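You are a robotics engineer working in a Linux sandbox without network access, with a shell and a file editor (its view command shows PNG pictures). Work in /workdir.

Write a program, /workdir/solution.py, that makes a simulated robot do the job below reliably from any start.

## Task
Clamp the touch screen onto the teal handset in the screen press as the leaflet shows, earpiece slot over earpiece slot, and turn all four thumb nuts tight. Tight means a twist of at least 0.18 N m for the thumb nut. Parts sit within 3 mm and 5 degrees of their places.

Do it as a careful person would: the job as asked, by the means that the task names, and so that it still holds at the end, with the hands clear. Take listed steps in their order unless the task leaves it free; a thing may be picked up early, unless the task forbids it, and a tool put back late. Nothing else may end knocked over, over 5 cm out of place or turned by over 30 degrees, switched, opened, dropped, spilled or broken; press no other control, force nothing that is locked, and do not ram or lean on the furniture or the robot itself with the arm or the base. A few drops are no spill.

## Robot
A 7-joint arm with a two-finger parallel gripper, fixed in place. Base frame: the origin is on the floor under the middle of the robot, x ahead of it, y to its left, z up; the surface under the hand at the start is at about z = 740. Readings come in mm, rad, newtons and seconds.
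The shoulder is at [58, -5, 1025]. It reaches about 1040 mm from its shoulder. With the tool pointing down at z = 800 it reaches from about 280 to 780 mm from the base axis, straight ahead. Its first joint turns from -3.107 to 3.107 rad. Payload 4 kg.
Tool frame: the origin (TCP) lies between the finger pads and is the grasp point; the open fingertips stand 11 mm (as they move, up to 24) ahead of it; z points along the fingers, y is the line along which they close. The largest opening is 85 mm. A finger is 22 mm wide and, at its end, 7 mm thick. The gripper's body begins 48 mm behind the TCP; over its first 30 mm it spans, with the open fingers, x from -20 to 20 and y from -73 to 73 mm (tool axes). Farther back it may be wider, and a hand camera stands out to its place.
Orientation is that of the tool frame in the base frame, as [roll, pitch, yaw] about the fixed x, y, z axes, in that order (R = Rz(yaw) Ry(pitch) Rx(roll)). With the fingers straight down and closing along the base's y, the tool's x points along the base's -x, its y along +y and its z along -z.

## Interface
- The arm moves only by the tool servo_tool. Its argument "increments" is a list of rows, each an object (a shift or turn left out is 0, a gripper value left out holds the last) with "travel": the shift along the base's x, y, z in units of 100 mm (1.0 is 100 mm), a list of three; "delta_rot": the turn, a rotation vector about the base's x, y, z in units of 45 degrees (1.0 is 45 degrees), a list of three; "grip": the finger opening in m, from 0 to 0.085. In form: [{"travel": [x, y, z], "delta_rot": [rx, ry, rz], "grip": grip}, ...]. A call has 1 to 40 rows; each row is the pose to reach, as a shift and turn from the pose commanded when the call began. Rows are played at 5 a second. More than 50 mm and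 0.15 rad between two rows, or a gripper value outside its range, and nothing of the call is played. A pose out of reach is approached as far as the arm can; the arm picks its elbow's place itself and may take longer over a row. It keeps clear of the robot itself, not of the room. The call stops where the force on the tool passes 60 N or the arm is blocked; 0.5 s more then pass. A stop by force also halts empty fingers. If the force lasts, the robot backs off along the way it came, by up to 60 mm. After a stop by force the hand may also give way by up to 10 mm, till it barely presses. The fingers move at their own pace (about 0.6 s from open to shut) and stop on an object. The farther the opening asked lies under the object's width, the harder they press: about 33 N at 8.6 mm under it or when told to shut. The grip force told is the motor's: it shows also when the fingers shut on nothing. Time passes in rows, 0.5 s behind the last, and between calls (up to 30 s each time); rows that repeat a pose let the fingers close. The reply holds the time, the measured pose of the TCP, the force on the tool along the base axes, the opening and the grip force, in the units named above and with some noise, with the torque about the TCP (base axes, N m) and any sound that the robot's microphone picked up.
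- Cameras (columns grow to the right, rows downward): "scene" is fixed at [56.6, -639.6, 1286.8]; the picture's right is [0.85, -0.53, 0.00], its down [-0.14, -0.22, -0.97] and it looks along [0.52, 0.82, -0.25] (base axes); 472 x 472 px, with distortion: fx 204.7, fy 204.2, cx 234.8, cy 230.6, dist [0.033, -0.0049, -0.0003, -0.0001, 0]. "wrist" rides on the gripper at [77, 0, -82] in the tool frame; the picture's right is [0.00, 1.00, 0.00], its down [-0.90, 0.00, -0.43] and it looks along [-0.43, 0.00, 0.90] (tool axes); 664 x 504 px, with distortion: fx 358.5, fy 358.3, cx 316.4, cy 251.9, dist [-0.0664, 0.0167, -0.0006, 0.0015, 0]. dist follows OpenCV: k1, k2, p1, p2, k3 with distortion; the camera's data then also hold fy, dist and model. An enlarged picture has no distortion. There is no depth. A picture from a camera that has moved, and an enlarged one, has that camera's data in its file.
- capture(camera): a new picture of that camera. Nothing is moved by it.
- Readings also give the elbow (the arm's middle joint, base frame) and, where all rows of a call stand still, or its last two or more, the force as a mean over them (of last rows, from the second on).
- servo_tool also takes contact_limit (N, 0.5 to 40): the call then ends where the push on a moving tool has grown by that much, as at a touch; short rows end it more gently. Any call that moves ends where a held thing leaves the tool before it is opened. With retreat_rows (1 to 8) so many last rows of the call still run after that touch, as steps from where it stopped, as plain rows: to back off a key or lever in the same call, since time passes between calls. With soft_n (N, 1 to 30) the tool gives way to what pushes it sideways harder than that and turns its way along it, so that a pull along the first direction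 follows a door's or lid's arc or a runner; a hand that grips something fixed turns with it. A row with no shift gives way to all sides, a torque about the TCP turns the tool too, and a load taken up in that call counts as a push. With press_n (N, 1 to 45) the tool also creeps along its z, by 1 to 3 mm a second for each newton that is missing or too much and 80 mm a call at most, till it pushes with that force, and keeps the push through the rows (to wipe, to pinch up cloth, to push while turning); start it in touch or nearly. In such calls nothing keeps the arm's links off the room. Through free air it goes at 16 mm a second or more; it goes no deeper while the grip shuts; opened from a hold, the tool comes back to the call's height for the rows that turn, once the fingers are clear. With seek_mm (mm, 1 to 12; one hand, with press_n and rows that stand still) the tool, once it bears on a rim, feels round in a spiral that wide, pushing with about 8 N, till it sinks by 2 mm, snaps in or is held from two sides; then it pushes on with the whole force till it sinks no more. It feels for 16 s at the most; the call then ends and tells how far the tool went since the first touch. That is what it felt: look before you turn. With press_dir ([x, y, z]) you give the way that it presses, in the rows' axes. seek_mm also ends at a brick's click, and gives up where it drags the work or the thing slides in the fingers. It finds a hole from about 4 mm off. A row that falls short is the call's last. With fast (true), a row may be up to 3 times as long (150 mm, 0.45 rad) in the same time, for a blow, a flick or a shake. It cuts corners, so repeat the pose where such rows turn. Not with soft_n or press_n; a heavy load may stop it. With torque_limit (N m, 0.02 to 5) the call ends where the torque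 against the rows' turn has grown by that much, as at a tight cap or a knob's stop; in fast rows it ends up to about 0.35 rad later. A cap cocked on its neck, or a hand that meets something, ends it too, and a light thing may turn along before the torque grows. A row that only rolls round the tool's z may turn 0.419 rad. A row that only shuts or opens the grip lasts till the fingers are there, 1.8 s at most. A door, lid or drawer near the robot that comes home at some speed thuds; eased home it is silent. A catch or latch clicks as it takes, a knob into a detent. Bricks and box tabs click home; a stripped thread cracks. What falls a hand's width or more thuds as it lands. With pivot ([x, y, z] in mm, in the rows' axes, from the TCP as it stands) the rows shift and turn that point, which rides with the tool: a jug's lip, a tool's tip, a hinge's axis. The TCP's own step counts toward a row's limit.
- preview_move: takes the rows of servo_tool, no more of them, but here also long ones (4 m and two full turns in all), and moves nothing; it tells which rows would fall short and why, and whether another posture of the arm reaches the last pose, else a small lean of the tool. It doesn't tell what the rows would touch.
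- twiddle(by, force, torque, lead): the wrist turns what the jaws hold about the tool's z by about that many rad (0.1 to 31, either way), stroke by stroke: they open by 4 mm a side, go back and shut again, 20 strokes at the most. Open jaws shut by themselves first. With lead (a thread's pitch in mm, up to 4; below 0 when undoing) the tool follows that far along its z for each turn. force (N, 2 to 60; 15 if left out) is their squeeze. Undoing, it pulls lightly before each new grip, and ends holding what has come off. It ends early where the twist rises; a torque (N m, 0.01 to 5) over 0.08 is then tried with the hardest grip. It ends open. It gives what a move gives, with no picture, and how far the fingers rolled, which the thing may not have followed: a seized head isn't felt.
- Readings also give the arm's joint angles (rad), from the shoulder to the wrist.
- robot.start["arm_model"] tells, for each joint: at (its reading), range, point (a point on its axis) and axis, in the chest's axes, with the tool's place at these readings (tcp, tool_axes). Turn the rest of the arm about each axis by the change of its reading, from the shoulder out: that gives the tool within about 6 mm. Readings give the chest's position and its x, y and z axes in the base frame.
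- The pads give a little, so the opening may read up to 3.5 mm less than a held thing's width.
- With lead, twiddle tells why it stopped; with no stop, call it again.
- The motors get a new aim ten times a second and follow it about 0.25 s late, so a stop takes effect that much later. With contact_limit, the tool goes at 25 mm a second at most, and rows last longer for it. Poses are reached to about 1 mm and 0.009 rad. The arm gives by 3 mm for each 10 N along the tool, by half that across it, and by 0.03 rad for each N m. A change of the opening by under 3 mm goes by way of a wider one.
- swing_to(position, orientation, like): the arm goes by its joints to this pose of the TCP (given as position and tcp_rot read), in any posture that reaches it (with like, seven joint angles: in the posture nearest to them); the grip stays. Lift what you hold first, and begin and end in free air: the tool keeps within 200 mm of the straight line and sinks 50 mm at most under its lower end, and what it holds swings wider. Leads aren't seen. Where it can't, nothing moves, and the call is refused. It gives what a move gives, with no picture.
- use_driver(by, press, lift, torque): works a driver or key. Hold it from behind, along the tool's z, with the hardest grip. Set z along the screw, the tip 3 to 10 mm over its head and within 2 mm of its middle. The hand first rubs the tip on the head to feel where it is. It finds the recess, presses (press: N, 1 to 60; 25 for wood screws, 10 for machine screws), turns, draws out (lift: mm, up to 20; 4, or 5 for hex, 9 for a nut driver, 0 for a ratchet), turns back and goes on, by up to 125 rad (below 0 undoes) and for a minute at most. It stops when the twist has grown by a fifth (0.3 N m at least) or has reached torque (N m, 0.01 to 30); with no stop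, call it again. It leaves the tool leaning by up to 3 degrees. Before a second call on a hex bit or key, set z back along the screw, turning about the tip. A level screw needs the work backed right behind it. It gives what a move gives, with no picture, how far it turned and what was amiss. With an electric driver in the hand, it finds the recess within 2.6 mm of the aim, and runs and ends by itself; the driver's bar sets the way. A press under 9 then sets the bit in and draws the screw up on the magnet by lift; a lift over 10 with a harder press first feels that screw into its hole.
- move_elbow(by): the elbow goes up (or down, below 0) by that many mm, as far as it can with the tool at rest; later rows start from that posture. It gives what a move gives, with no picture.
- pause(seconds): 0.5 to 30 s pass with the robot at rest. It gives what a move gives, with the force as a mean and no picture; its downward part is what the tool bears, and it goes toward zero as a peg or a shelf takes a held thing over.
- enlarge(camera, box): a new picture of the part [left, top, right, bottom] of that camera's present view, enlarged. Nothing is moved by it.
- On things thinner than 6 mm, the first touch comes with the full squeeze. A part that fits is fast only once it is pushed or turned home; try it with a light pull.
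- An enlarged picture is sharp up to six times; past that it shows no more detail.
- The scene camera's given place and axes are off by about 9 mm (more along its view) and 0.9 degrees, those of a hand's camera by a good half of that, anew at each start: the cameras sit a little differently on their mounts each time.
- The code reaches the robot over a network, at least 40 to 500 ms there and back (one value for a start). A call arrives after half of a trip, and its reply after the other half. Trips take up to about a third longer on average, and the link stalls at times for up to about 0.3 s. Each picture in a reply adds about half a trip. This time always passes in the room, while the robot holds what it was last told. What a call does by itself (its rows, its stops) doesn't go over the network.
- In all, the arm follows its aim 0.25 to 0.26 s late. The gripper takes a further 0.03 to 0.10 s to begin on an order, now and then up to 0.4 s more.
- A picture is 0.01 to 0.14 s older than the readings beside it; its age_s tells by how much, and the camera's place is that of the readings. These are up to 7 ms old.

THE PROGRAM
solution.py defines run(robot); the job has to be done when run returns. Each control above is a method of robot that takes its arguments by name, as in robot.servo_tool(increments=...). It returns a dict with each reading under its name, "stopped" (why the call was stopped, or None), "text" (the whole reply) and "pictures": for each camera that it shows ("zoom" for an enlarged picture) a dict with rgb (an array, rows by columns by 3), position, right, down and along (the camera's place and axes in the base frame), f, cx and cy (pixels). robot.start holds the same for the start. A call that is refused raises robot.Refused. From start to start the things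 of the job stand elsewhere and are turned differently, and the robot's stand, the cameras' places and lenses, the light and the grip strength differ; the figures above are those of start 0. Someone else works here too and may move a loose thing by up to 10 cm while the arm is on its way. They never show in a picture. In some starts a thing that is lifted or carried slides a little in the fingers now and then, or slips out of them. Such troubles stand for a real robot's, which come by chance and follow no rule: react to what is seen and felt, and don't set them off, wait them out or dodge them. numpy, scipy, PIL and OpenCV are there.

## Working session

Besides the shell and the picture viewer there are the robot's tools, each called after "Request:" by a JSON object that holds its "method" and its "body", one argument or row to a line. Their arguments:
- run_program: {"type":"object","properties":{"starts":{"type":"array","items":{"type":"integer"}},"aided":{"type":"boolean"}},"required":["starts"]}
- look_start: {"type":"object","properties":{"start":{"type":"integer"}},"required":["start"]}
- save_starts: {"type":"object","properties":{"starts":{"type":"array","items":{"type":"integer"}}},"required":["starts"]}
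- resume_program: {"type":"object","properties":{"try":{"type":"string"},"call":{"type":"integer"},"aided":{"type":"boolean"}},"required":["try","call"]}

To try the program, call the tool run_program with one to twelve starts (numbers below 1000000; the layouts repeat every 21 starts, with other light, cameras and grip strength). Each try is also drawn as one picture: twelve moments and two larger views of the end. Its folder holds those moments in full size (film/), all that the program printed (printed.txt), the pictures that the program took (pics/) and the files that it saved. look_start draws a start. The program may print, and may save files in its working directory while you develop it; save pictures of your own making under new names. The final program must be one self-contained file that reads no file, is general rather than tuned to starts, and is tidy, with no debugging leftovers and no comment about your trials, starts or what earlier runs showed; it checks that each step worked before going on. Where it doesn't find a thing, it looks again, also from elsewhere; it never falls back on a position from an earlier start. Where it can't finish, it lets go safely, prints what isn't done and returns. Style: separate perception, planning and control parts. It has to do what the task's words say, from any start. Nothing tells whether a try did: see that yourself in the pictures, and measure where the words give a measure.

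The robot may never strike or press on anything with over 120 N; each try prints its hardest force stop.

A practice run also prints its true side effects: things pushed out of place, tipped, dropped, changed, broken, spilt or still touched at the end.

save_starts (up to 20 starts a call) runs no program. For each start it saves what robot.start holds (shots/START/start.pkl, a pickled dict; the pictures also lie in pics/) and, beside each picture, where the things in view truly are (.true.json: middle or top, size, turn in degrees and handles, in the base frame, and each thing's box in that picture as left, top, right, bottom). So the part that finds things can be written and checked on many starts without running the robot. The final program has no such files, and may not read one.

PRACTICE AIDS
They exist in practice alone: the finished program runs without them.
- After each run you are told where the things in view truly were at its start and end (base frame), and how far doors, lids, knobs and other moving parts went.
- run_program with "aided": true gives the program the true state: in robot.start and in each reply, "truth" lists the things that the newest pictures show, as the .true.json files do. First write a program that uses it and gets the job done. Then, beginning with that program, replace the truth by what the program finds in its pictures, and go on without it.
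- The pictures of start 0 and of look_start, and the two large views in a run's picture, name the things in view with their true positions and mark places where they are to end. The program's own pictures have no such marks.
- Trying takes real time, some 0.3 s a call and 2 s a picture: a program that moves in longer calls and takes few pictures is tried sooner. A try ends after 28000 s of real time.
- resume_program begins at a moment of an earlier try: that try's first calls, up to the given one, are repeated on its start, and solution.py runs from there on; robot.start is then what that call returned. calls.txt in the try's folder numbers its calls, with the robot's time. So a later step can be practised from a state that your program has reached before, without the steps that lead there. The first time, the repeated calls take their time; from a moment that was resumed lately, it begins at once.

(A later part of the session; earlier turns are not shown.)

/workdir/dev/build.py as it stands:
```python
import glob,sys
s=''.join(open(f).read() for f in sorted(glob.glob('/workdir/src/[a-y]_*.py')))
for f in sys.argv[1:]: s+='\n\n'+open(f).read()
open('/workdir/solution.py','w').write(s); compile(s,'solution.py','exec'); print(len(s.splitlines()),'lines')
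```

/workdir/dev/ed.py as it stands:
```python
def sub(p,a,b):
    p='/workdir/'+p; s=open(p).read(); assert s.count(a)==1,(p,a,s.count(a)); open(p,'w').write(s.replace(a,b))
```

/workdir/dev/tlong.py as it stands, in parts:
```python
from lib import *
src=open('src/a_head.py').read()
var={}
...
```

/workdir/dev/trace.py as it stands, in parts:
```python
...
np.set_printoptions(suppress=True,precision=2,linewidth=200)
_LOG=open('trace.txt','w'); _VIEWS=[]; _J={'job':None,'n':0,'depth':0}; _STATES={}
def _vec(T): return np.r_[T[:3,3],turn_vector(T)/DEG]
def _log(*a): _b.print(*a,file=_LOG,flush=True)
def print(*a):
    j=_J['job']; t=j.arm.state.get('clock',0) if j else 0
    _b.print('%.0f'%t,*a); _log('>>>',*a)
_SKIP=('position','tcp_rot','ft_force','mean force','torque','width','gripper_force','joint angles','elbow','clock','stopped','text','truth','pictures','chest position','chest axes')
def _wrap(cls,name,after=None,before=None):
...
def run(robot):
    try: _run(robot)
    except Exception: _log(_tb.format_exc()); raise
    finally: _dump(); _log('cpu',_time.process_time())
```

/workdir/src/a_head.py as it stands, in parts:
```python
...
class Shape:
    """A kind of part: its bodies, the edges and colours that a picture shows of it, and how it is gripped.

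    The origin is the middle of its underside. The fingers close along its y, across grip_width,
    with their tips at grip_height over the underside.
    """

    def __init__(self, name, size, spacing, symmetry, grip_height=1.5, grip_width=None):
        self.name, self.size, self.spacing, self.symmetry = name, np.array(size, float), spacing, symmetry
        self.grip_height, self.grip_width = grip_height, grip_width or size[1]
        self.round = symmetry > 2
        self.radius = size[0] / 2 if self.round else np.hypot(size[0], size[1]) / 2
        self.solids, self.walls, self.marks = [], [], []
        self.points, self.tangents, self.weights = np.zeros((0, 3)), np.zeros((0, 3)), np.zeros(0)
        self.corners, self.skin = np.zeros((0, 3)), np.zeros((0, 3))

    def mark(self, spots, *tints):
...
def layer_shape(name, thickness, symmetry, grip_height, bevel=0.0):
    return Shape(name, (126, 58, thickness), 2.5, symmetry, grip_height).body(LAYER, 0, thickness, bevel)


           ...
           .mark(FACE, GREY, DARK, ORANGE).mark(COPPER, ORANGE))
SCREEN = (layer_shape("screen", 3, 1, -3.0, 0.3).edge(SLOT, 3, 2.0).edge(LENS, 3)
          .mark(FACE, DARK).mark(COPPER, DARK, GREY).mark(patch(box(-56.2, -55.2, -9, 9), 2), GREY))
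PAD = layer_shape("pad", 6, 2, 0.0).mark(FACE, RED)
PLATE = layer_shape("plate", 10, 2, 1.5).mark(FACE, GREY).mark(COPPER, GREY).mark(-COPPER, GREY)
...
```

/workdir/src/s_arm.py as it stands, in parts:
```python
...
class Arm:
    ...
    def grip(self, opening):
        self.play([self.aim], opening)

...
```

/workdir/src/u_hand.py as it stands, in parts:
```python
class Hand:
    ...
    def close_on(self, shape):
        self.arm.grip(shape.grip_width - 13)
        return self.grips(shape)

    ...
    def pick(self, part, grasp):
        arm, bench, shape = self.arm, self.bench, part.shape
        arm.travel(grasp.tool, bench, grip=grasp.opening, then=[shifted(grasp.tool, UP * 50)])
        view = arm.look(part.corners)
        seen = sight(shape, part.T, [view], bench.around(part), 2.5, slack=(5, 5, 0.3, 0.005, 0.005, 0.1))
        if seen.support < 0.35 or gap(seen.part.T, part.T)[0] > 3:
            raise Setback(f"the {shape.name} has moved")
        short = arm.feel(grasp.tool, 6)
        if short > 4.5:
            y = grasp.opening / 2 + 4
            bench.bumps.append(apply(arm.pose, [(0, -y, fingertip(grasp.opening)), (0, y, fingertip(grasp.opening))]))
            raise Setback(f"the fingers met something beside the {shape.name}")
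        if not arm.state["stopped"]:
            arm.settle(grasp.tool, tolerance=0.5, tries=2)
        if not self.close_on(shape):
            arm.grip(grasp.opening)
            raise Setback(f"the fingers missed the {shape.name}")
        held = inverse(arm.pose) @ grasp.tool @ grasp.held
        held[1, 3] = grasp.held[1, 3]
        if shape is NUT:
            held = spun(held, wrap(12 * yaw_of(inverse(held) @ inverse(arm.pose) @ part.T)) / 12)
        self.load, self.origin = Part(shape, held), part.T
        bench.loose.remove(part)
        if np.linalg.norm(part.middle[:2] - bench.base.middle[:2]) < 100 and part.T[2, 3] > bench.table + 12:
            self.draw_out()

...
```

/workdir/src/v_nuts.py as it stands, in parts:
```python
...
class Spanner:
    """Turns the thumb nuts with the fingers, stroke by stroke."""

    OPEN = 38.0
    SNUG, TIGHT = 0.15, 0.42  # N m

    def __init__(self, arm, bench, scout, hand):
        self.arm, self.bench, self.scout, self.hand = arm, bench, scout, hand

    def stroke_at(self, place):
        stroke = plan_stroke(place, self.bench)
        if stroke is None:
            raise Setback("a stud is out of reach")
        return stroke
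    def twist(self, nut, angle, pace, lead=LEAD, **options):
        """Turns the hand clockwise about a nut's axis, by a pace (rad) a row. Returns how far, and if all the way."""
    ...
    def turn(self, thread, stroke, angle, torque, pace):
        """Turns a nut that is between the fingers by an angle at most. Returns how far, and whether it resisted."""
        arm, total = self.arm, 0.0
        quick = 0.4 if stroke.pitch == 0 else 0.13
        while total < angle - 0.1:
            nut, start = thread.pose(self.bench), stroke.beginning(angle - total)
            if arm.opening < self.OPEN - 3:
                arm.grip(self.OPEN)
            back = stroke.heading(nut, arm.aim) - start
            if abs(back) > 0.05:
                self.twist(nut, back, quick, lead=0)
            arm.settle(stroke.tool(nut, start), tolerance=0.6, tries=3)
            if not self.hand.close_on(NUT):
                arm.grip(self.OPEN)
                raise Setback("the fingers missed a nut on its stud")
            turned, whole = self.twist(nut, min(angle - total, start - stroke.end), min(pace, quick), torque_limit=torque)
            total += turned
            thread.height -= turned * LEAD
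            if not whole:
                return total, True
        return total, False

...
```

Request:
{"method": "run_program", "body": {
  "starts": [2,4],
  "aided": true
}}

```text
start 2: the program ran to its end; ended at 469 s after 266 calls; force stops 0; side effects: none; picture: runs/020_start2/film.png
truly, at the start (base frame, mm): press base middle [388.0, 457.0, 779.0], turned 134.0 degrees; alignment mould middle [656.0, 269.0, 759.0], turned 123.0 degrees; glued teal handset middle [95.0, 594.0, 756.0], turned -54.0 degrees; touch screen middle [28.0, 545.0, 754.0], turned -54.0 degrees; silicone pad middle [229.0, 692.0, 756.0], turned -54.0 degrees; pressure plate middle [162.0, 643.0, 758.0], turned -54.0 degrees; clamp bar middle [230.0, 347.0, 746.0], turned 27.0 degrees; clamp bar middle [362.0, 215.0, 751.0], turned 73.0 degrees; nylon collar middle [360.0, 115.0, 744.0], turned 77.0 degrees; nylon collar middle [441.0, 71.0, 748.0], turned 15.0 degrees; nylon collar middle [431.0, 318.0, 744.0], turned -134.0 degrees; nylon collar middle [552.0, 390.0, 749.0], turned 121.0 degrees; thumb nut middle [279.0, 197.0, 746.0], turned -133.0 degrees; thumb nut middle [516.0, 17.0, 747.0], turned 167.0 degrees; thumb nut middle [586.0, 446.0, 746.0], turned 11.0 degrees; thumb nut middle [581.0, 39.0, 746.0], turned -29.0 degrees
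truly, at the end (base frame, mm): press base middle [388.0, 457.0, 779.0], turned 134.0 degrees; alignment mould middle [656.0, 269.0, 759.0], turned 123.0 degrees; glued teal handset middle [95.0, 594.0, 756.0], turned -54.0 degrees; touch screen middle [501.0, 163.0, 746.0], turned -115.0 degrees; silicone pad middle [229.0, 692.0, 756.0], turned -54.0 degrees; pressure plate middle [162.0, 643.0, 758.0], turned -54.0 degrees; clamp bar middle [230.0, 347.0, 746.0], turned 27.0 degrees; clamp bar middle [362.0, 215.0, 751.0], turned 73.0 degrees; nylon collar middle [360.0, 115.0, 744.0], turned 77.0 degrees; nylon collar middle [441.0, 71.0, 748.0], turned 16.0 degrees; nylon collar middle [431.0, 318.0, 744.0], turned -134.0 degrees; nylon collar middle [552.0, 390.0, 749.0], turned 121.0 degrees; thumb nut middle [279.0, 197.0, 746.0], turned -133.0 degrees; thumb nut middle [516.0, 17.0, 747.0], turned 167.0 degrees; thumb nut middle [581.0, 39.0, 746.0], turned -29.0 degrees; clamp parts board middle [527.0, 216.0, 742.0], turned -45.0 degrees
469 Not done: the mould on its pins, the handset in the mould, the screen in the mould, the pad in the mould, the plate in the mould, clamp bar 1, clamp bar 2, collar 1, collar 2, collar 3, collar 4, nut 1, nut 2, nut 3, nut 4, tightening the nuts.

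start 4: the program ran to its end; ended at 606 s after 289 calls; force stops 0; side effects: none; picture: runs/020_start4/film.png
truly, at the start (base frame, mm): press base middle [344.0, 442.0, 779.0], turned -1.0 degrees; alignment mould middle [712.0, 419.0, 758.0], turned 157.0 degrees; glued teal handset middle [161.0, 674.0, 756.0], turned -42.0 degrees; touch screen middle [106.0, 612.0, 754.0], turned -42.0 degrees; silicone pad middle [271.0, 798.0, 756.0], turned -42.0 degrees; pressure plate middle [216.0, 736.0, 758.0], turned -42.0 degrees; clamp bar middle [470.0, 303.0, 751.0], turned 115.0 degrees; clamp bar middle [584.0, 526.0, 750.0], turned -44.0 degrees; nylon collar middle [552.0, 361.0, 749.0], turned -105.0 degrees; nylon collar middle [680.0, 168.0, 744.0], turned -91.0 degrees; nylon collar middle [689.0, 316.0, 749.0], turned -133.0 degrees; nylon collar middle [454.0, 173.0, 744.0], turned -43.0 degrees; thumb nut middle [610.0, 338.0, 751.0], turned -85.0 degrees; thumb nut middle [610.0, 268.0, 751.0], turned 138.0 degrees; thumb nut middle [518.0, 250.0, 751.0], turned 87.0 degrees; thumb nut middle [553.0, 192.0, 751.0], turned -28.0 degrees
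truly, at the end (base frame, mm): press base middle [344.0, 442.0, 779.0], turned -1.0 degrees; alignment mould middle [712.0, 419.0, 758.0], turned 157.0 degrees; glued teal handset middle [161.0, 674.0, 756.0], turned -42.0 degrees; touch screen middle [320.0, 607.0, 744.0], turned -68.0 degrees; silicone pad middle [271.0, 798.0, 756.0], turned -42.0 degrees; pressure plate middle [216.0, 736.0, 758.0], turned -42.0 degrees; clamp bar middle [470.0, 303.0, 751.0], turned 115.0 degrees; clamp bar middle [584.0, 526.0, 750.0], turned -44.0 degrees; nylon collar middle [689.0, 316.0, 749.0], turned -133.0 degrees; nylon collar middle [454.0, 173.0, 744.0], turned -43.0 degrees; thumb nut middle [610.0, 338.0, 751.0], turned -85.0 degrees; thumb nut middle [518.0, 250.0, 751.0], turned 87.0 degrees; layer parts board middle [184.0, 700.0, 746.0], turned -42.0 degrees; clamp parts board middle [563.0, 321.0, 742.0], turned -45.0 degrees
606 Not done: the mould on its pins, the handset in the mould, the screen in the mould, the pad in the mould, the plate in the mould, clamp bar 1, clamp bar 2, collar 1, collar 2, collar 3, collar 4, nut 1, nut 2, nut 3, nut 4, tightening the nuts.
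```

```bash
cd /workdir; cat runs/020_start2/x7.txt runs/020_start4/x7.txt | cut -c1-150 | uniq
```

```text
gh -3 squeeze 13 at [511.31 164.7  745.  ]
   closed 0.04392981652517847 [-1.56  0.54  5.21] 58.0 42.7
   up 58.0 42.6 None
   moved 58.0 42.6 None
   moved 58.0 42.8 None
   moved 58.0 43.0 None
   in hand [-0.47  0.08 -0.19 -0.16 -0.35 -0.07] tips under underside -0.22947870591494635
gh -1 squeeze 13 at [510.82 165.32 745.54]
   closed -0.1670434599956252 [-0.01  0.13  1.61] 58.0 42.8
   up 58.0 42.9 None
   moved 58.0 43.1 None
   moved 45.2 0.0 None
   setback the screen has left the fingers
gh -6 squeeze 13 at [494.15 163.45 745.32]
   closed 0.10151902112409061 [-2.04 -1.98 14.62] 57.9 43.0
   up 57.9 42.8 None
   moved 57.9 42.6 None
   moved 57.9 42.3 None
   moved 57.9 42.2 None
   in hand [-0.27  0.02  0.09 -0.12 -0.61  0.11] tips under underside -0.008656780758403926
gh -3 squeeze 4 at [493.89 163.86 745.5 ]
   closed -0.44699383153351846 [ 0.25 -0.13  3.12] 58.0 16.7
   up 58.0 16.0 None
   moved 58.0 16.4 None
   moved 58.0 16.3 None
   moved 58.0 15.7 None
   in hand [-0.15  0.02 -0.47 -0.05 -0.61  0.35] tips under underside -0.0190275522574872
gh -1 squeeze 4 at [494.55 164.09 745.05]
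   closed 0.21587528685108737 [-0.02 -0.29  1.9 ] 58.0 16.9
   up 58.0 16.8 None
   moved 58.0 16.4 None
   moved 58.0 16.8 None
   moved 58.0 16.3 None
   in hand [-0.07  0.02  0.14 -0.14 -0.29 -0.13] tips under underside -0.07722513308008061
gh -3 squeeze 6 at [495.29 163.51 745.4 ]
   closed -0.38178773036804614 [-0.33  0.5   3.46] 58.1 25.2
   up 58.1 24.9 None
   moved 58.1 24.9 None
   moved 58.1 25.4 None
   moved 58.1 25.0 None
   in hand [-0.58  0.03 -0.49 -0.07 -0.53 -0.  ] tips under underside -0.1069505390567862
gh -6 squeeze 4 at [494.42 163.92 745.34]
   closed -0.2552355390635057 [-2.15 -1.8  13.58] 58.1 16.7
   up 58.1 16.0 None
   moved 58.1 16.2 None
   moved 58.1 16.1 None
   in hand [-0.64  0.01 -0.12 -0.17 -0.31 -0.05] tips under underside 0.13444731631082263
gh 0 squeeze 13 at [495.21 164.21 745.6 ]
   closed 4.036455779254425 [-0.68  0.26  4.71] 45.7 0.7
   setback the fingers missed the screen
gh -3 squeeze 13 at [501.57 162.51 745.29]
   closed -0.42457999032455973 [-0.36  0.1   4.02] 58.2 42.8
   up 58.2 43.3 None
   moved 58.2 43.0 None
   moved 58.2 42.5 None
   moved 58.2 42.9 None
   in hand [-0.25  0.04 -0.53 -0.14 -0.31 -0.09] tips under underside -0.10540032146682066
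gh -3 squeeze 13 at [313.1  609.46 742.86]
   closed -2.7428723192224425 [ 0.34 -0.14  0.98] 58.0 24.4
   up 58.0 24.9 None
   moved 58.0 24.7 None
   moved 58.0 25.1 None
   moved 58.0 24.6 None
   in hand [-0.11  0.02  0.29 -0.44 -0.21  0.13] tips under underside 3.0408385737092907
gh -1 squeeze 13 at [312.87 609.03 743.  ]
   closed -0.45482078991062735 [ 0.03 -0.13  0.51] 57.9 24.9
   up 57.9 24.8 None
   moved 57.9 25.2 None
   moved 57.9 24.8 None
   moved 57.9 24.6 None
   in hand [ 0.04  0.1  -0.11 -0.26  0.06  0.1 ] tips under underside 0.34058715244239224
gh -6 squeeze 13 at [314.95 607.98 742.54]
   closed -1.9376014574685314 [-1.09 -1.31  7.46] 58.0 25.0
   up 58.0 24.9 None
   moved 58.0 24.7 None
   moved 58.0 25.2 None
   moved 58.0 25.0 None
   in hand [-0.64  0.06  0.84 -0.41  0.05 -0.18] tips under underside 2.8006267435073617
gh -3 squeeze 4 at [316.87 607.84 742.45]
   closed -2.8799064272116084 [0.14 0.37 0.  ] 57.7 9.8
   up 57.7 10.4 None
   moved 57.7 9.3 None
   moved 57.7 9.1 None
   in hand [-0.76 -0.03 -0.01 -0.49 -0.17 -0.14] tips under underside 2.894023922041381
gh -1 squeeze 4 at [316.56 608.04 742.66]
   closed -0.8218183269010524 [ 0.18 -0.06  0.21] 58.2 9.6
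   up 58.2 9.4 None
   moved 58.2 9.8 None
   moved 58.2 9.3 None
   in hand [ 0.08  0.14  0.26 -0.4  -0.04 -0.07] tips under underside 1.0795480746762927
gh -3 squeeze 6 at [315.7  609.03 742.83]
   closed -2.4572072252721 [-0.14  0.08  0.09] 58.2 14.8
   up 58.2 14.3 None
   moved 58.2 14.4 None
   moved 58.2 14.9 None
   moved 58.2 14.8 None
   in hand [-0.32  0.15  0.36 -0.16  0.24  0.46] tips under underside 2.8364834784088337
gh -6 squeeze 4 at [315.01 603.82 743.06]
   closed -3.557319490130908 [-0.16  0.16  2.49] 58.1 9.4
   up 58.1 9.8 None
   moved 58.1 9.6 None
   moved 58.1 9.9 None
   moved 58.1 9.2 None
   in hand [-0.58 -0.12 -0.6  -0.48 -0.38  0.03] tips under underside 2.9807207876806636
gh 0 squeeze 13 at [314.49 604.52 742.55]
   closed 4.437312215780253 [-0.62 -0.27  2.97] 45.6 0.4
   setback the fingers missed the screen
gh -3 squeeze 13 at [320.21 608.28 742.54]
   closed -2.438619075490692 [ 0.07 -0.02  0.59] 58.0 24.8
   up 58.0 24.1 None
   moved 58.0 25.3 None
   moved 58.0 23.9 None
   moved 58.0 24.6 None
   in hand [-0.25  0.02  0.47 -0.56 -0.36 -0.1 ] tips under underside 2.9165594227354426
```

```bash
cd /workdir/dev && python3 - <<'E'
from ed import sub
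sub('src/a_head.py','''    The origin is the middle of its underside. The fingers close along its y, across grip_width,
    with their tips at grip_height over the underside.
    """

    def __init__(self, name, size, spacing, symmetry, grip_height=1.5, grip_width=None):
''','''    The origin is the middle of its underside. The fingers close along its y, across grip_width,
    with their tips at grip_height over the underside. A thin part rolls out of a hard grip, so it gets less squeeze.
    """

    def __init__(self, name, size, spacing, symmetry, grip_height=1.5, grip_width=None):
''')
sub('src/a_head.py','''        self.round = symmetry > 2
''','''        self.squeeze = 13.0 if size[2] > 4 else 7.0
        self.round = symmetry > 2
''')
sub('src/a_head.py','layer_shape("screen", 3, 1, -3.0, 0.3)','layer_shape("screen", 3, 1, -3.7, 0.3)')
sub('src/a_head.py','layer_shape("pad", 6, 2, 0.0)','layer_shape("pad", 6, 2, -1.5)')
sub('src/u_hand.py','self.arm.grip(shape.grip_width - 13)','self.arm.grip(shape.grip_width - shape.squeeze)')
sub('src/u_hand.py','if short > 4.5:','if short > 4.5 - min(shape.grip_height, 0) / 2:')
sub('src/v_nuts.py','''            turned, whole = self.twist(nut, min(angle - total, start - stroke.end), min(pace, quick), torque_limit=torque)
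''','''            limit = min(torque, max(self.SLIP * arm.state["gripper_force"], self.ENOUGH))
            turned, whole = self.twist(nut, min(angle - total, start - stroke.end), min(pace, quick), torque_limit=limit)
''')
sub('src/v_nuts.py','''    SNUG, TIGHT = 0.15, 0.42  # N m
''','''    SNUG, ENOUGH, TIGHT = 0.15, 0.27, 0.42  # N m; a weak grip can't give the last of these
    SLIP = 0.0115  # N m that the fingers surely pass to a nut, per N of grip
''')
sub('dev/trace.py','''_log('cpu',_time.process_time())''','''_log('cpu',_time.process_time(),'wall',_time.time()-_T0,_time.strftime('%H:%M'))''')
sub('dev/trace.py',"_LOG=open(","_T0=_time.time(); _LOG=open(")
sub('dev/trace.py',"    _b.print('%.0f'%t,*a); _log('>>>',*a)","    _log('>>>',*a)\n    if not str(a[0]).startswith('In place'): _b.print('%.0f'%t,*a)")
E
cd .. && python3 dev/build.py dev/trace.py; grep -h "turn/grip" runs/017_start{0,7,13}/trace.txt | awk '{print $NF}' | sort -n | awk '$1>5' | uniq -c | tail -50 | awk '{printf "%s:%s ",$2,$1}'
```

```text
2001 lines
19.1:1 19.2:4 19.3:1 19.4:2 19.5:4 19.6:4 19.7:3 19.8:3 19.9:3 20.0:3 20.1:2 20.2:6 20.3:3 20.4:2 20.5:2 20.6:2 20.7:1 20.8:1 21.9:1 22.5:1 22.6:1 22.8:1 24.7:2 24.8:1 24.9:3 25.0:8 25.1:1 25.2:9 25.3:7 25.4:9 25.5:7 25.6:11 25.7:10 25.8:11 25.9:10 26.0:8 26.1:2 26.2:4 26.3:4 26.4:3 26.5:1 26.7:1 32.3:3 32.4:1 32.5:1 32.6:5 32.7:6 32.9:5 33.0:4 33.1:3 
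```

Request:
{"method": "run_program", "body": {
  "starts": [1,3,4,11,14,8],
  "aided": true
}}

```text
start 1: the program ran to its end; ended at 1551 s after 853 calls; force stops 0; side effects: none; picture: runs/021_start1/film.png
truly, at the start (base frame, mm): press base middle [327.0, 584.0, 779.0], turned -153.0 degrees; alignment mould middle [510.0, 442.0, 759.0], turned 42.0 degrees; glued teal handset middle [41.0, 654.0, 756.0], turned -43.0 degrees; touch screen middle [-15.0, 593.0, 754.0], turned -43.0 degrees; silicone pad middle [154.0, 775.0, 756.0], turned -43.0 degrees; pressure plate middle [98.0, 715.0, 758.0], turned -43.0 degrees; clamp bar middle [197.0, 449.0, 746.0], turned -153.0 degrees; clamp bar middle [265.0, 362.0, 746.0], turned -48.0 degrees; nylon collar middle [529.0, 298.0, 749.0], turned 148.0 degrees; nylon collar middle [362.0, 212.0, 749.0], turned 140.0 degrees; nylon collar middle [565.0, 145.0, 744.0], turned -86.0 degrees; nylon collar middle [383.0, 264.0, 749.0], turned 128.0 degrees; thumb nut middle [425.0, 81.0, 747.0], turned 26.0 degrees; thumb nut middle [632.0, 236.0, 746.0], turned -145.0 degrees; thumb nut middle [583.0, 379.0, 751.0], turned 105.0 degrees; thumb nut middle [384.0, 443.0, 746.0], turned 145.0 degrees
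truly, at the end (base frame, mm): press base middle [326.0, 584.0, 779.0], turned -153.0 degrees; alignment mould middle [326.0, 585.0, 770.0], turned 27.0 degrees; glued teal handset middle [326.0, 585.0, 767.0], turned -153.0 degrees; touch screen middle [326.0, 585.0, 772.0], turned -152.0 degrees; silicone pad middle [326.0, 585.0, 776.0], turned -153.0 degrees; pressure plate middle [326.0, 584.0, 784.0], turned -153.0 degrees; clamp bar middle [292.0, 566.0, 795.0], turned -153.0 degrees; clamp bar middle [359.0, 601.0, 795.0], turned 27.0 degrees; nylon collar middle [383.0, 556.0, 806.0], turned 177.0 degrees; thumb nut middle [268.0, 613.0, 817.0], turned -169.0 degrees; thumb nut middle [383.0, 555.0, 816.0], turned -6.0 degrees; thumb nut middle [316.0, 520.0, 816.0], turned -76.0 degrees; layer parts board middle [65.0, 680.0, 746.0], turned -43.0 degrees; clamp parts board middle [450.0, 290.0, 742.0], turned -44.0 degrees; leaflet middle [522.0, 718.0, 873.0], turned -45.0 degrees
328 Setback: the bar has left the fingers.
334 The bar is not where it was expected; looking for it.
1072 Setback: the press is not where it was.
1088 Setback: the press is not where it was.
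1103 Setback: the press is not where it was.
1119 Setback: the press is not where it was.
1133 Setback: the press is not where it was.
1148 Setback: the press is not where it was.
1551 The screen is clamped and all four nuts are tight.

start 3: the program ran to its end; ended at 1456 s after 812 calls; force stops 0; side effects: none; picture: runs/021_start3/film.png
truly, at the start (base frame, mm): press base middle [426.0, 531.0, 779.0], turned -43.0 degrees; alignment mould middle [310.0, 382.0, 754.0], turned -112.0 degrees; glued teal handset middle [163.0, 608.0, 756.0], turned -45.0 degrees; touch screen middle [104.0, 549.0, 754.0], turned -45.0 degrees; silicone pad middle [280.0, 726.0, 756.0], turned -45.0 degrees; pressure plate middle [221.0, 667.0, 758.0], turned -45.0 degrees; clamp bar middle [507.0, 336.0, 751.0], turned -31.0 degrees; clamp bar middle [526.0, 140.0, 751.0], turned -161.0 degrees; nylon collar middle [669.0, 107.0, 744.0], turned -47.0 degrees; nylon collar middle [699.0, 250.0, 749.0], turned -64.0 degrees; thumb nut middle [515.0, 36.0, 746.0], turned -178.0 degrees; thumb nut middle [584.0, 252.0, 751.0], turned 150.0 degrees; thumb nut middle [402.0, 199.0, 751.0], turned 62.0 degrees; clamp parts board middle [546.0, 264.0, 742.0], turned -52.0 degrees
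truly, at the end (base frame, mm): press base middle [425.0, 531.0, 779.0], turned -43.0 degrees; alignment mould middle [425.0, 531.0, 770.0], turned -43.0 degrees; silicone pad middle [425.0, 531.0, 776.0], turned -43.0 degrees; pressure plate middle [426.0, 531.0, 784.0], turned -43.0 degrees; clamp bar middle [398.0, 557.0, 795.0], turned -43.0 degrees; clamp bar middle [452.0, 505.0, 795.0], turned -43.0 degrees; nylon collar middle [418.0, 468.0, 806.0], turned -174.0 degrees; thumb nut middle [362.0, 520.0, 817.0], turned -144.0 degrees; thumb nut middle [417.0, 467.0, 817.0], turned -14.0 degrees; clamp parts board middle [546.0, 264.0, 742.0], turned -52.0 degrees; layer parts board middle [187.0, 633.0, 746.0], turned -45.0 degrees; leaflet middle [632.0, 707.0, 873.0], turned -41.0 degrees
171 Setback: the mould has left the fingers.
176 The mould is not where it was expected; looking for it.
1456 The screen is clamped and all four nuts are tight.

start 4: the program ran to its end; ended at 1785 s after 947 calls; force stops 0; side effects: none; picture: runs/021_start4/film.png
truly, at the start (base frame, mm): press base middle [344.0, 442.0, 779.0], turned -1.0 degrees; alignment mould middle [712.0, 419.0, 758.0], turned 157.0 degrees; glued teal handset middle [161.0, 674.0, 756.0], turned -42.0 degrees; touch screen middle [106.0, 612.0, 754.0], turned -42.0 degrees; silicone pad middle [271.0, 798.0, 756.0], turned -42.0 degrees; pressure plate middle [216.0, 736.0, 758.0], turned -42.0 degrees; clamp bar middle [470.0, 303.0, 751.0], turned 115.0 degrees; clamp bar middle [584.0, 526.0, 750.0], turned -44.0 degrees; nylon collar middle [552.0, 361.0, 749.0], turned -105.0 degrees; nylon collar middle [680.0, 168.0, 744.0], turned -91.0 degrees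; nylon collar middle [689.0, 316.0, 749.0], turned -133.0 degrees; nylon collar middle [454.0, 173.0, 744.0], turned -43.0 degrees; thumb nut middle [610.0, 338.0, 751.0], turned -85.0 degrees; thumb nut middle [610.0, 268.0, 751.0], turned 138.0 degrees; thumb nut middle [518.0, 250.0, 751.0], turned 87.0 degrees; thumb nut middle [553.0, 192.0, 751.0], turned -28.0 degrees
truly, at the end (base frame, mm): press base middle [342.0, 443.0, 779.0], turned -1.0 degrees; alignment mould middle [342.0, 443.0, 770.0], turned 179.0 degrees; touch screen middle [342.0, 442.0, 772.0], turned 0.0 degrees; silicone pad middle [342.0, 443.0, 776.0], turned 180.0 degrees; pressure plate middle [341.0, 443.0, 784.0], turned 180.0 degrees; clamp bar middle [380.0, 442.0, 795.0], turned 180.0 degrees; clamp bar middle [303.0, 442.0, 795.0], turned -1.0 degrees; nylon collar middle [379.0, 391.0, 806.0], turned -66.0 degrees; nylon collar middle [304.0, 392.0, 806.0], turned -113.0 degrees; nylon collar middle [305.0, 495.0, 806.0], turned -9.0 degrees; thumb nut middle [304.0, 495.0, 816.0], turned 79.0 degrees; thumb nut middle [379.0, 390.0, 816.0], turned -70.0 degrees; thumb nut middle [380.0, 494.0, 816.0], turned -157.0 degrees; thumb nut middle [303.0, 391.0, 816.0], turned 127.0 degrees; clamp parts board middle [563.0, 321.0, 742.0], turned -45.0 degrees; layer parts board middle [184.0, 700.0, 746.0], turned -42.0 degrees
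285 Setback: the press is not where it was.
806 Setback: the press is not where it was.
1613 Setback: nut 4 can't be made out on its stud.
1640 Setback: nut 2 can't be made out on its stud.
1785 The screen is clamped and all four nuts are tight.

start 11: the program ran to its end; ended at 1788 s after 915 calls; force stops 0; side effects: none; picture: runs/021_start11/film.png
truly, at the start (base frame, mm): press base middle [554.0, 439.0, 779.0], turned 123.0 degrees; alignment mould middle [813.0, 241.0, 758.0], turned 147.0 degrees; glued teal handset middle [233.0, 537.0, 756.0], turned -45.0 degrees; touch screen middle [175.0, 479.0, 754.0], turned -45.0 degrees; silicone pad middle [351.0, 655.0, 756.0], turned -45.0 degrees; pressure plate middle [292.0, 596.0, 758.0], turned -45.0 degrees; clamp bar middle [546.0, -7.0, 746.0], turned -139.0 degrees; clamp bar middle [318.0, 334.0, 746.0], turned -166.0 degrees; nylon collar middle [740.0, 134.0, 749.0], turned 17.0 degrees; nylon collar middle [656.0, 122.0, 749.0], turned 176.0 degrees; nylon collar middle [754.0, 183.0, 749.0], turned 122.0 degrees; nylon collar middle [603.0, 284.0, 749.0], turned -66.0 degrees; thumb nut middle [450.0, 275.0, 746.0], turned -143.0 degrees; thumb nut middle [653.0, -13.0, 746.0], turned 59.0 degrees; thumb nut middle [709.0, -33.0, 746.0], turned 129.0 degrees; thumb nut middle [640.0, 236.0, 751.0], turned -128.0 degrees
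truly, at the end (base frame, mm): press base middle [552.0, 440.0, 779.0], turned 121.0 degrees; alignment mould middle [553.0, 440.0, 770.0], turned -58.0 degrees; glued teal handset middle [553.0, 440.0, 767.0], turned 121.0 degrees; touch screen middle [553.0, 439.0, 772.0], turned 122.0 degrees; silicone pad middle [553.0, 440.0, 776.0], turned -58.0 degrees; pressure plate middle [552.0, 440.0, 784.0], turned -58.0 degrees; clamp bar middle [571.0, 407.0, 795.0], turned -59.0 degrees; clamp bar middle [532.0, 472.0, 795.0], turned 121.0 degrees; nylon collar middle [577.0, 499.0, 805.0], turned 151.0 degrees; thumb nut middle [617.0, 434.0, 816.0], turned -95.0 degrees; thumb nut middle [577.0, 499.0, 816.0], turned 121.0 degrees; thumb nut middle [528.0, 380.0, 816.0], turned -123.0 degrees; thumb nut middle [488.0, 445.0, 816.0], turned 15.0 degrees; layer parts board middle [258.0, 562.0, 746.0], turned -45.0 degrees; clamp parts board middle [633.0, 180.0, 742.0], turned -45.0 degrees; leaflet middle [710.0, 614.0, 873.0], turned -45.0 degrees
341 Setback: the bar has moved.
348 The bar is not where it was expected; looking for it.
786 Setback: the nut lies askew in the fingers.
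1392 Setback: the press is not where it was.
1787 The screen is clamped and all four nuts are tight.

start 14: the program ran to its end; ended at 836 s after 588 calls; force stops 0; side effects: none; picture: runs/021_start14/film.png
truly, at the start (base frame, mm): press base middle [717.0, 212.0, 779.0], turned -85.0 degrees; alignment mould middle [728.0, -94.0, 759.0], turned -90.0 degrees; glued teal handset middle [544.0, 491.0, 756.0], turned -94.0 degrees; touch screen middle [461.0, 497.0, 754.0], turned -94.0 degrees; silicone pad middle [709.0, 478.0, 756.0], turned -94.0 degrees; pressure plate middle [627.0, 484.0, 758.0], turned -94.0 degrees; clamp bar middle [525.0, 37.0, 751.0], turned 125.0 degrees; clamp bar middle [502.0, 231.0, 746.0], turned -164.0 degrees; nylon collar middle [652.0, -262.0, 744.0], turned -151.0 degrees; nylon collar middle [493.0, 125.0, 744.0], turned -34.0 degrees; nylon collar middle [764.0, 15.0, 744.0], turned -83.0 degrees; nylon collar middle [553.0, -211.0, 744.0], turned 81.0 degrees; thumb nut middle [458.0, -103.0, 751.0], turned -66.0 degrees; thumb nut middle [382.0, 92.0, 746.0], turned -103.0 degrees; thumb nut middle [645.0, 71.0, 746.0], turned 73.0 degrees; thumb nut middle [784.0, 69.0, 746.0], turned -44.0 degrees
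truly, at the end (base frame, mm): press base middle [712.0, 215.0, 779.0], turned -85.0 degrees; alignment mould middle [712.0, 215.0, 770.0], turned 95.0 degrees; glued teal handset middle [713.0, 215.0, 767.0], turned -85.0 degrees; touch screen middle [713.0, 215.0, 772.0], turned -85.0 degrees; silicone pad middle [712.0, 215.0, 777.0], turned -85.0 degrees; pressure plate middle [712.0, 215.0, 785.0], turned -85.0 degrees; clamp bar middle [710.0, 253.0, 796.0], turned 96.0 degrees; clamp bar middle [716.0, 178.0, 796.0], turned 96.0 degrees; nylon collar middle [665.0, 173.0, 806.0], turned -107.0 degrees; nylon collar middle [768.0, 183.0, 806.0], turned -33.0 degrees; nylon collar middle [658.0, 249.0, 806.0], turned -53.0 degrees; thumb nut middle [767.0, 182.0, 822.0], turned -55.0 degrees; thumb nut middle [382.0, 92.0, 746.0], turned -103.0 degrees; thumb nut middle [645.0, 71.0, 746.0], turned 73.0 degrees; thumb nut middle [784.0, 69.0, 746.0], turned -44.0 degrees; clamp parts board middle [575.0, -70.0, 742.0], turned -90.0 degrees
660 Setback: a part is stuck in the press.
682 Setback: a part is stuck in the press.
704 Setback: a part is stuck in the press.
725 Setback: a part is stuck in the press.
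745 Setback: a part is stuck in the press.
768 Setback: a part is stuck in the press.
790 Setback: a part is stuck in the press.
812 Setback: a part is stuck in the press.
833 Setback: a part is stuck in the press.
833 Stopping: a step has failed too often.
836 Not done: nut 1, nut 2, nut 3, nut 4, tightening the nuts.

start 8: the program ran to its end; ended at 1483 s after 942 calls; force stops 0; side effects: none; picture: runs/021_start8/film.png
truly, at the start (base frame, mm): press base middle [440.0, 418.0, 779.0], turned -129.0 degrees; alignment mould middle [671.0, 377.0, 758.0], turned 125.0 degrees; glued teal handset middle [154.0, 616.0, 756.0], turned -41.0 degrees; touch screen middle [99.0, 554.0, 754.0], turned -41.0 degrees; silicone pad middle [263.0, 742.0, 756.0], turned -41.0 degrees; pressure plate middle [208.0, 679.0, 758.0], turned -41.0 degrees; clamp bar middle [467.0, 290.0, 751.0], turned -45.0 degrees; clamp bar middle [467.0, 202.0, 751.0], turned 116.0 degrees; nylon collar middle [660.0, 250.0, 749.0], turned -111.0 degrees; nylon collar middle [591.0, 197.0, 749.0], turned -91.0 degrees; nylon collar middle [547.0, 257.0, 749.0], turned 168.0 degrees; thumb nut middle [350.0, 307.0, 746.0], turned 103.0 degrees; thumb nut middle [672.0, 18.0, 746.0], turned 179.0 degrees; thumb nut middle [810.0, 234.0, 746.0], turned -35.0 degrees; thumb nut middle [666.0, 167.0, 749.0], turned -45.0 degrees; clamp parts board middle [562.0, 251.0, 742.0], turned -45.0 degrees
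truly, at the end (base frame, mm): press base middle [441.0, 420.0, 779.0], turned -129.0 degrees; alignment mould middle [441.0, 420.0, 770.0], turned -129.0 degrees; glued teal handset middle [441.0, 420.0, 767.0], turned -129.0 degrees; touch screen middle [441.0, 419.0, 772.0], turned -129.0 degrees; silicone pad middle [441.0, 419.0, 776.0], turned 51.0 degrees; pressure plate middle [441.0, 420.0, 784.0], turned -129.0 degrees; clamp bar middle [465.0, 449.0, 795.0], turned -129.0 degrees; clamp bar middle [417.0, 390.0, 795.0], turned 51.0 degrees; nylon collar middle [377.0, 423.0, 806.0], turned 66.0 degrees; nylon collar middle [457.0, 358.0, 805.0], turned -171.0 degrees; thumb nut middle [424.0, 482.0, 817.0], turned -41.0 degrees; thumb nut middle [505.0, 417.0, 816.0], turned -54.0 degrees; thumb nut middle [376.0, 423.0, 817.0], turned 135.0 degrees; thumb nut middle [457.0, 358.0, 816.0], turned 65.0 degrees; clamp parts board middle [563.0, 251.0, 742.0], turned -45.0 degrees; layer parts board middle [177.0, 643.0, 746.0], turned -41.0 degrees
135 Setback: the fingers missed the mould.
212 Setback: the handset has left the fingers.
220 The handset is not where it was expected; looking for it.
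768 Setback: a part is stuck in the press.
1145 Setback: the press is not where it was.
1483 The screen is clamped and all four nuts are tight.
```

```bash
cd /workdir; tail -qn1 runs/021_*/trace.txt; cat > dev/c.sh <<'E'
# usage: c.sh run pattern before after [nth]
awk -v pat="$2" -v b=$3 -v a=$4 -v nth=${5:-1} '!/look #|settle/{L[++n]=$0; if($0~pat && ++k==nth) at=n} END{for(i=at-b;i<=at+a;i++) print L[i]}' runs/$1/trace.txt | sed 's/STOP.*/STOP/; s/insert\/line_up\///; s/engage\/line_up\///; s/  */ /g' | cut -c1-${W:-150}
E
sh dev/c.sh 021_start14 "stuck in the press" 26 12; echo; sh dev/c.sh 021_start8 "stuck in the press" 16 6
```

```text
cpu 95.698069094 wall 1761.0084838867188 23:51
cpu 102.858071905 wall 2139.280657529831 23:58
cpu 82.146218946 wall 894.4004185199738 23:37
cpu 100.884055707 wall 1725.4626140594482 23:51
cpu 98.496202278 wall 1908.4155044555664 23:54
cpu 104.41853703 wall 1774.9014043807983 23:52
 433 627.9 engage/twist r19 [772.09 177.75 841.26] y-46 F [ 2.3 -12.8 6.1] Mz 0.06 w 26.1 gf 23.4 
 twist 2.22 of 2.22 True
 434 628.9 engage/holds r2 [772.19 180.76 841.36] y-46 F [ 4.7 -10.5 0.3] Mz 0.02 w 26.1 gf 22.4 
 435 630.0 engage/holds r2 [771.59 184.56 841.46] y-46 F [ 5.8 -6.6 -2.5] Mz 0.03 w 26.1 gf 22.9 
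 436 631.0 engage/holds r2 [771.39 185.06 841.46] y-46 F [ 4.6 -5.3 -4.7] Mz 0.02 w 26.1 gf 23.2 
 437 632.1 engage/holds r2 [771.29 185.06 841.46] y-46 F [ 5.9 -3.8 -3.3] Mz 0.01 w 26.1 gf 22.7 
 438 633.5 engage/leave/grip r1 [771.39 185.06 841.36] y-46 F [-0.11 0.1 0.05] Mz 0.0 w 36.3 gf 0.1 
 439 634.7 leave/rise/travel r2 [767.89 190.66 865.26] y-46 F [ 0.5 0. -0.8] Mz 0.01 w 36.3 gf 0.0 
 440 636.0 leave/rise/travel r3 [768.08 190.86 864.26] y-46 F [ 0.1 0.17 -0.23] Mz 0.02 w 35.9 gf 0.1 
 in seat nut [-0.24 0.23 5.29 -0.08 -0. 17.29] sup 0.22 lik 0.88
 442 637.6 free_hand/rise/travel r2 [768.74 189.6 871.92] y-46 F [-0.2 -0.4 0. ] Mz 0.02 w 35.9 gf 0.1 
=== state 442 nut 1
 443 640.9 inspect/views_from/travel r13 [690.15 221.33 907.34] y14 F [-0.1 0.5 -0.3] Mz 0.02 w 85.1 gf 0.0 
 445 642.8 inspect/views_from/travel r5 [718.35 100.09 906.01] y14 F [0.1 0.2 0.7] Mz 0.01 w 85.1 gf 0.0 
 446 644.0 inspect/views_from/travel r3 [718.25 100.49 906.01] y14 F [0.03 0.06 0.06] Mz 0.0 w 85.1 gf 0.0 
 examine nut at [769.69 184.84 816.24] yaw -68.1 tilt 0.0 moved [-2.82 6.14 0.62] sup 0.74 lik 1.00
 grasp nut polar [ 14.6 733.02 843.68 7.32 1.4 -10.91] open 40 cost 0.6 held [ -4.9 0. 27. -0. -11.01 -0. ]
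 448 647.6 pick/travel r7 [767.89 185.34 894.39] y22 F [ 0.2 0.5 -0.2] Mz -0.02 w 40.4 gf 0.0 
 fit nut pick moved [-0.01 -0.01 -0.02 -0.07 0.02 -0.54] sup 0.74 n 171
 450 651.0 pick/feel r12 [769.83 185.68 844.51] y22 F [-0.2 0.3 0. ] Mz 0.0 w 40.4 gf 0.1 
 452 653.1 pick/close_on/grip r1 [769.53 184.68 844.1 ] y22 F [0.11 0.01 0.18] Mz 0.0 w 27.9 gf 23.0 
 453 654.5 pick/draw_out/feel r3 [769.53 184.68 844.1 ] y22 F [-0.1 -0.4 -0.6] Mz 0.01 w 27.9 gf 22.7 STOP
 454 656.1 pick/draw_out/feel r3 [769.53 184.78 844.11] y22 F [ 0. 0.3 -0.5] Mz 0.02 w 27.9 gf 22.9 STOP
 455 657.4 pick/draw_out/feel r3 [769.23 184.78 844.61] y22 F [-1.5 -0.2 -7.5] Mz -0.01 w 27.9 gf 23.3 
 456 658.9 draw_out/leave/grip r1 [769.73 185.08 845.71] y22 F [-0.16 -0.06 -0.8 ] Mz 0.02 w 36.1 gf 0.1 
 457 659.9 leave/rise/travel r2 [768.93 184.18 872.31] y22 F [ 0.3 -0.2 0. ] Mz -0.01 w 36.1 gf 0.0 
>>> Setback: a part is stuck in the press.
 458 660.8 free_hand/rise/travel r1 [768.93 184.18 872.21] y22 F [ 0.23 0.13 -0.35] Mz 0.0 w 36.1 gf 0.0 
=== state 458 nut 1
 459 662.7 inspect/views_from/travel r5 [713.11 108.18 909.04] y15 F [-0.2 0. -0.3] Mz 0.02 w 85.1 gf 0.2 
 461 664.5 inspect/views_from/travel r5 [686.76 225.84 909.22] y14 F [-0.5 -0.6 1.3] Mz 0.03 w 85.1 gf 0.0 
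 examine nut at [769.77 184.94 815.77] yaw 21.8 tilt 0.0 moved [ 0.43 0.05 -0.97] sup 0.73 lik 1.00
 grasp nut polar [ 14.61 733.13 843.21 -7.82 -1.5 -10.9 ] open 40 cost 0.6 held [ -4.9 0. 27. -0.01 -10.99 -0. ]
 463 668.5 pick/travel r7 [769.73 184.25 894.38] y7 F [-0.8 -0.2 1.2] Mz -0.01 w 40.9 gf 0.1 
 fit nut pick moved [-0.26 -0.01 0.09 0.02 0.1 -0.02] sup 0.74 n 164
 465 671.9 pick/feel r12 [770.47 186.02 840.42] y7 F [ 0.5 0.1 -0.1] Mz -0.02 w 40.9 gf 0.1 
 468 674.8 pick/close_on/grip r1 [768.77 185.12 842.92] y7 F [0.54 0.3 0.57] Mz 0.02 w 27.0 gf 22.7 
 469 676.4 pick/draw_out/feel r3 [767.87 185.02 842.82] y7 F [-1.7 0.9 -0.3] Mz -0.03 w 25.9 gf 23.3 STOP
 470 677.7 pick/draw_out/feel r3 [767.97 185.02 842.92] y7 F [-3.6 0. 0.1] Mz -0.03 w 25.9 gf 22.5 STOP

 in seat nut [ -1.01 -0.19 2.71 0.62 -0.7 -10.52] sup 0.60 lik 1.00
 536 748.1 free_hand/rise/travel r2 [510.01 416.95 869.64] y-75 F [-0.5 0.1 -0.4] Mz -0.03 w 36.0 gf 0.1 
=== state 536 nut 3
 537 752.3 inspect/views_from/travel r18 [512.63 342.85 908.5 ] y43 F [ 0.1 0.1 -0.6] Mz 0.0 w 85.0 gf 0.0 
 539 753.8 inspect/views_from/travel r4 [431.2 429.82 909.04] y43 F [-0.8 -0.3 1.6] Mz 0.0 w 85.0 gf 0.1 
 examine nut at [505.95 415.97 815.83] yaw -142.2 tilt 0.0 moved [-0.12 1.01 -1.7 ] sup 0.71 lik 1.00
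 grasp nut polar [ 43.01 609.84 841.61 9.8 0. 0. ] open 40 cost 0.3 held [ 0. -0. 25.78 0.02 0.01 -0. ]
 541 757.1 pick/travel r6 [506.23 416.17 893.54] y53 F [ 0.1 0.1 -0.2] Mz 0.02 w 40.8 gf 0.1 
 fit nut pick moved [-0.07 0.07 -0.03 0.02 -0.06 0.14] sup 0.73 n 165
 543 760.3 pick/feel r12 [506.32 415.52 840.52] y53 F [-0.4 0.4 -0.5] Mz 0.03 w 40.8 gf 0.0 
 546 762.9 pick/close_on/grip r1 [505.42 416.32 841.52] y53 F [-1.42 0.67 0.78] Mz 0.01 w 25.9 gf 32.7 
 547 764.1 pick/draw_out/feel r3 [505.52 415.92 841.52] y53 F [-0.7 -0.1 -0.6] Mz 0.0 w 25.9 gf 33.1 STOP
 548 765.3 pick/draw_out/feel r3 [505.52 415.92 841.52] y53 F [0. 0.3 0.6] Mz 0.0 w 25.9 gf 33.0 STOP
 549 766.5 pick/draw_out/feel r3 [505.82 415.22 841.92] y53 F [-0.8 -1.3 0.2] Mz 0.01 w 25.9 gf 32.8 STOP
 550 767.5 draw_out/leave/grip r1 [505.82 415.32 842.12] y53 F [-0.11 -0.54 -0.23] Mz 0.02 w 35.9 gf 0.1 
 551 768.5 leave/rise/travel r2 [506.82 416.82 868.42] y53 F [-0.1 0.5 -0.8] Mz -0.03 w 35.9 gf 0.0 
>>> Setback: a part is stuck in the press.
 552 769.2 free_hand/rise/travel r1 [506.82 416.72 868.72] y53 F [ 0.28 -0.19 -0.19] Mz -0.01 w 35.9 gf 0.0 
=== state 552 nut 3
 553 770.8 inspect/views_from/travel r5 [514.07 341.72 907.69] y43 F [-0.1 -0.2 0.3] Mz 0.01 w 85.0 gf 0.1 
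 555 772.4 inspect/views_from/travel r4 [432.48 429.69 907.68] y43 F [-0.2 0. 1.1] Mz 0.0 w 85.0 gf 0.1 
 examine nut at [506.28 414.8 816.39] yaw 59.1 tilt 0.0 moved [ 0.46 -0.42 0.16] sup 0.74 lik 1.00
>>> In place: nut 3.
```

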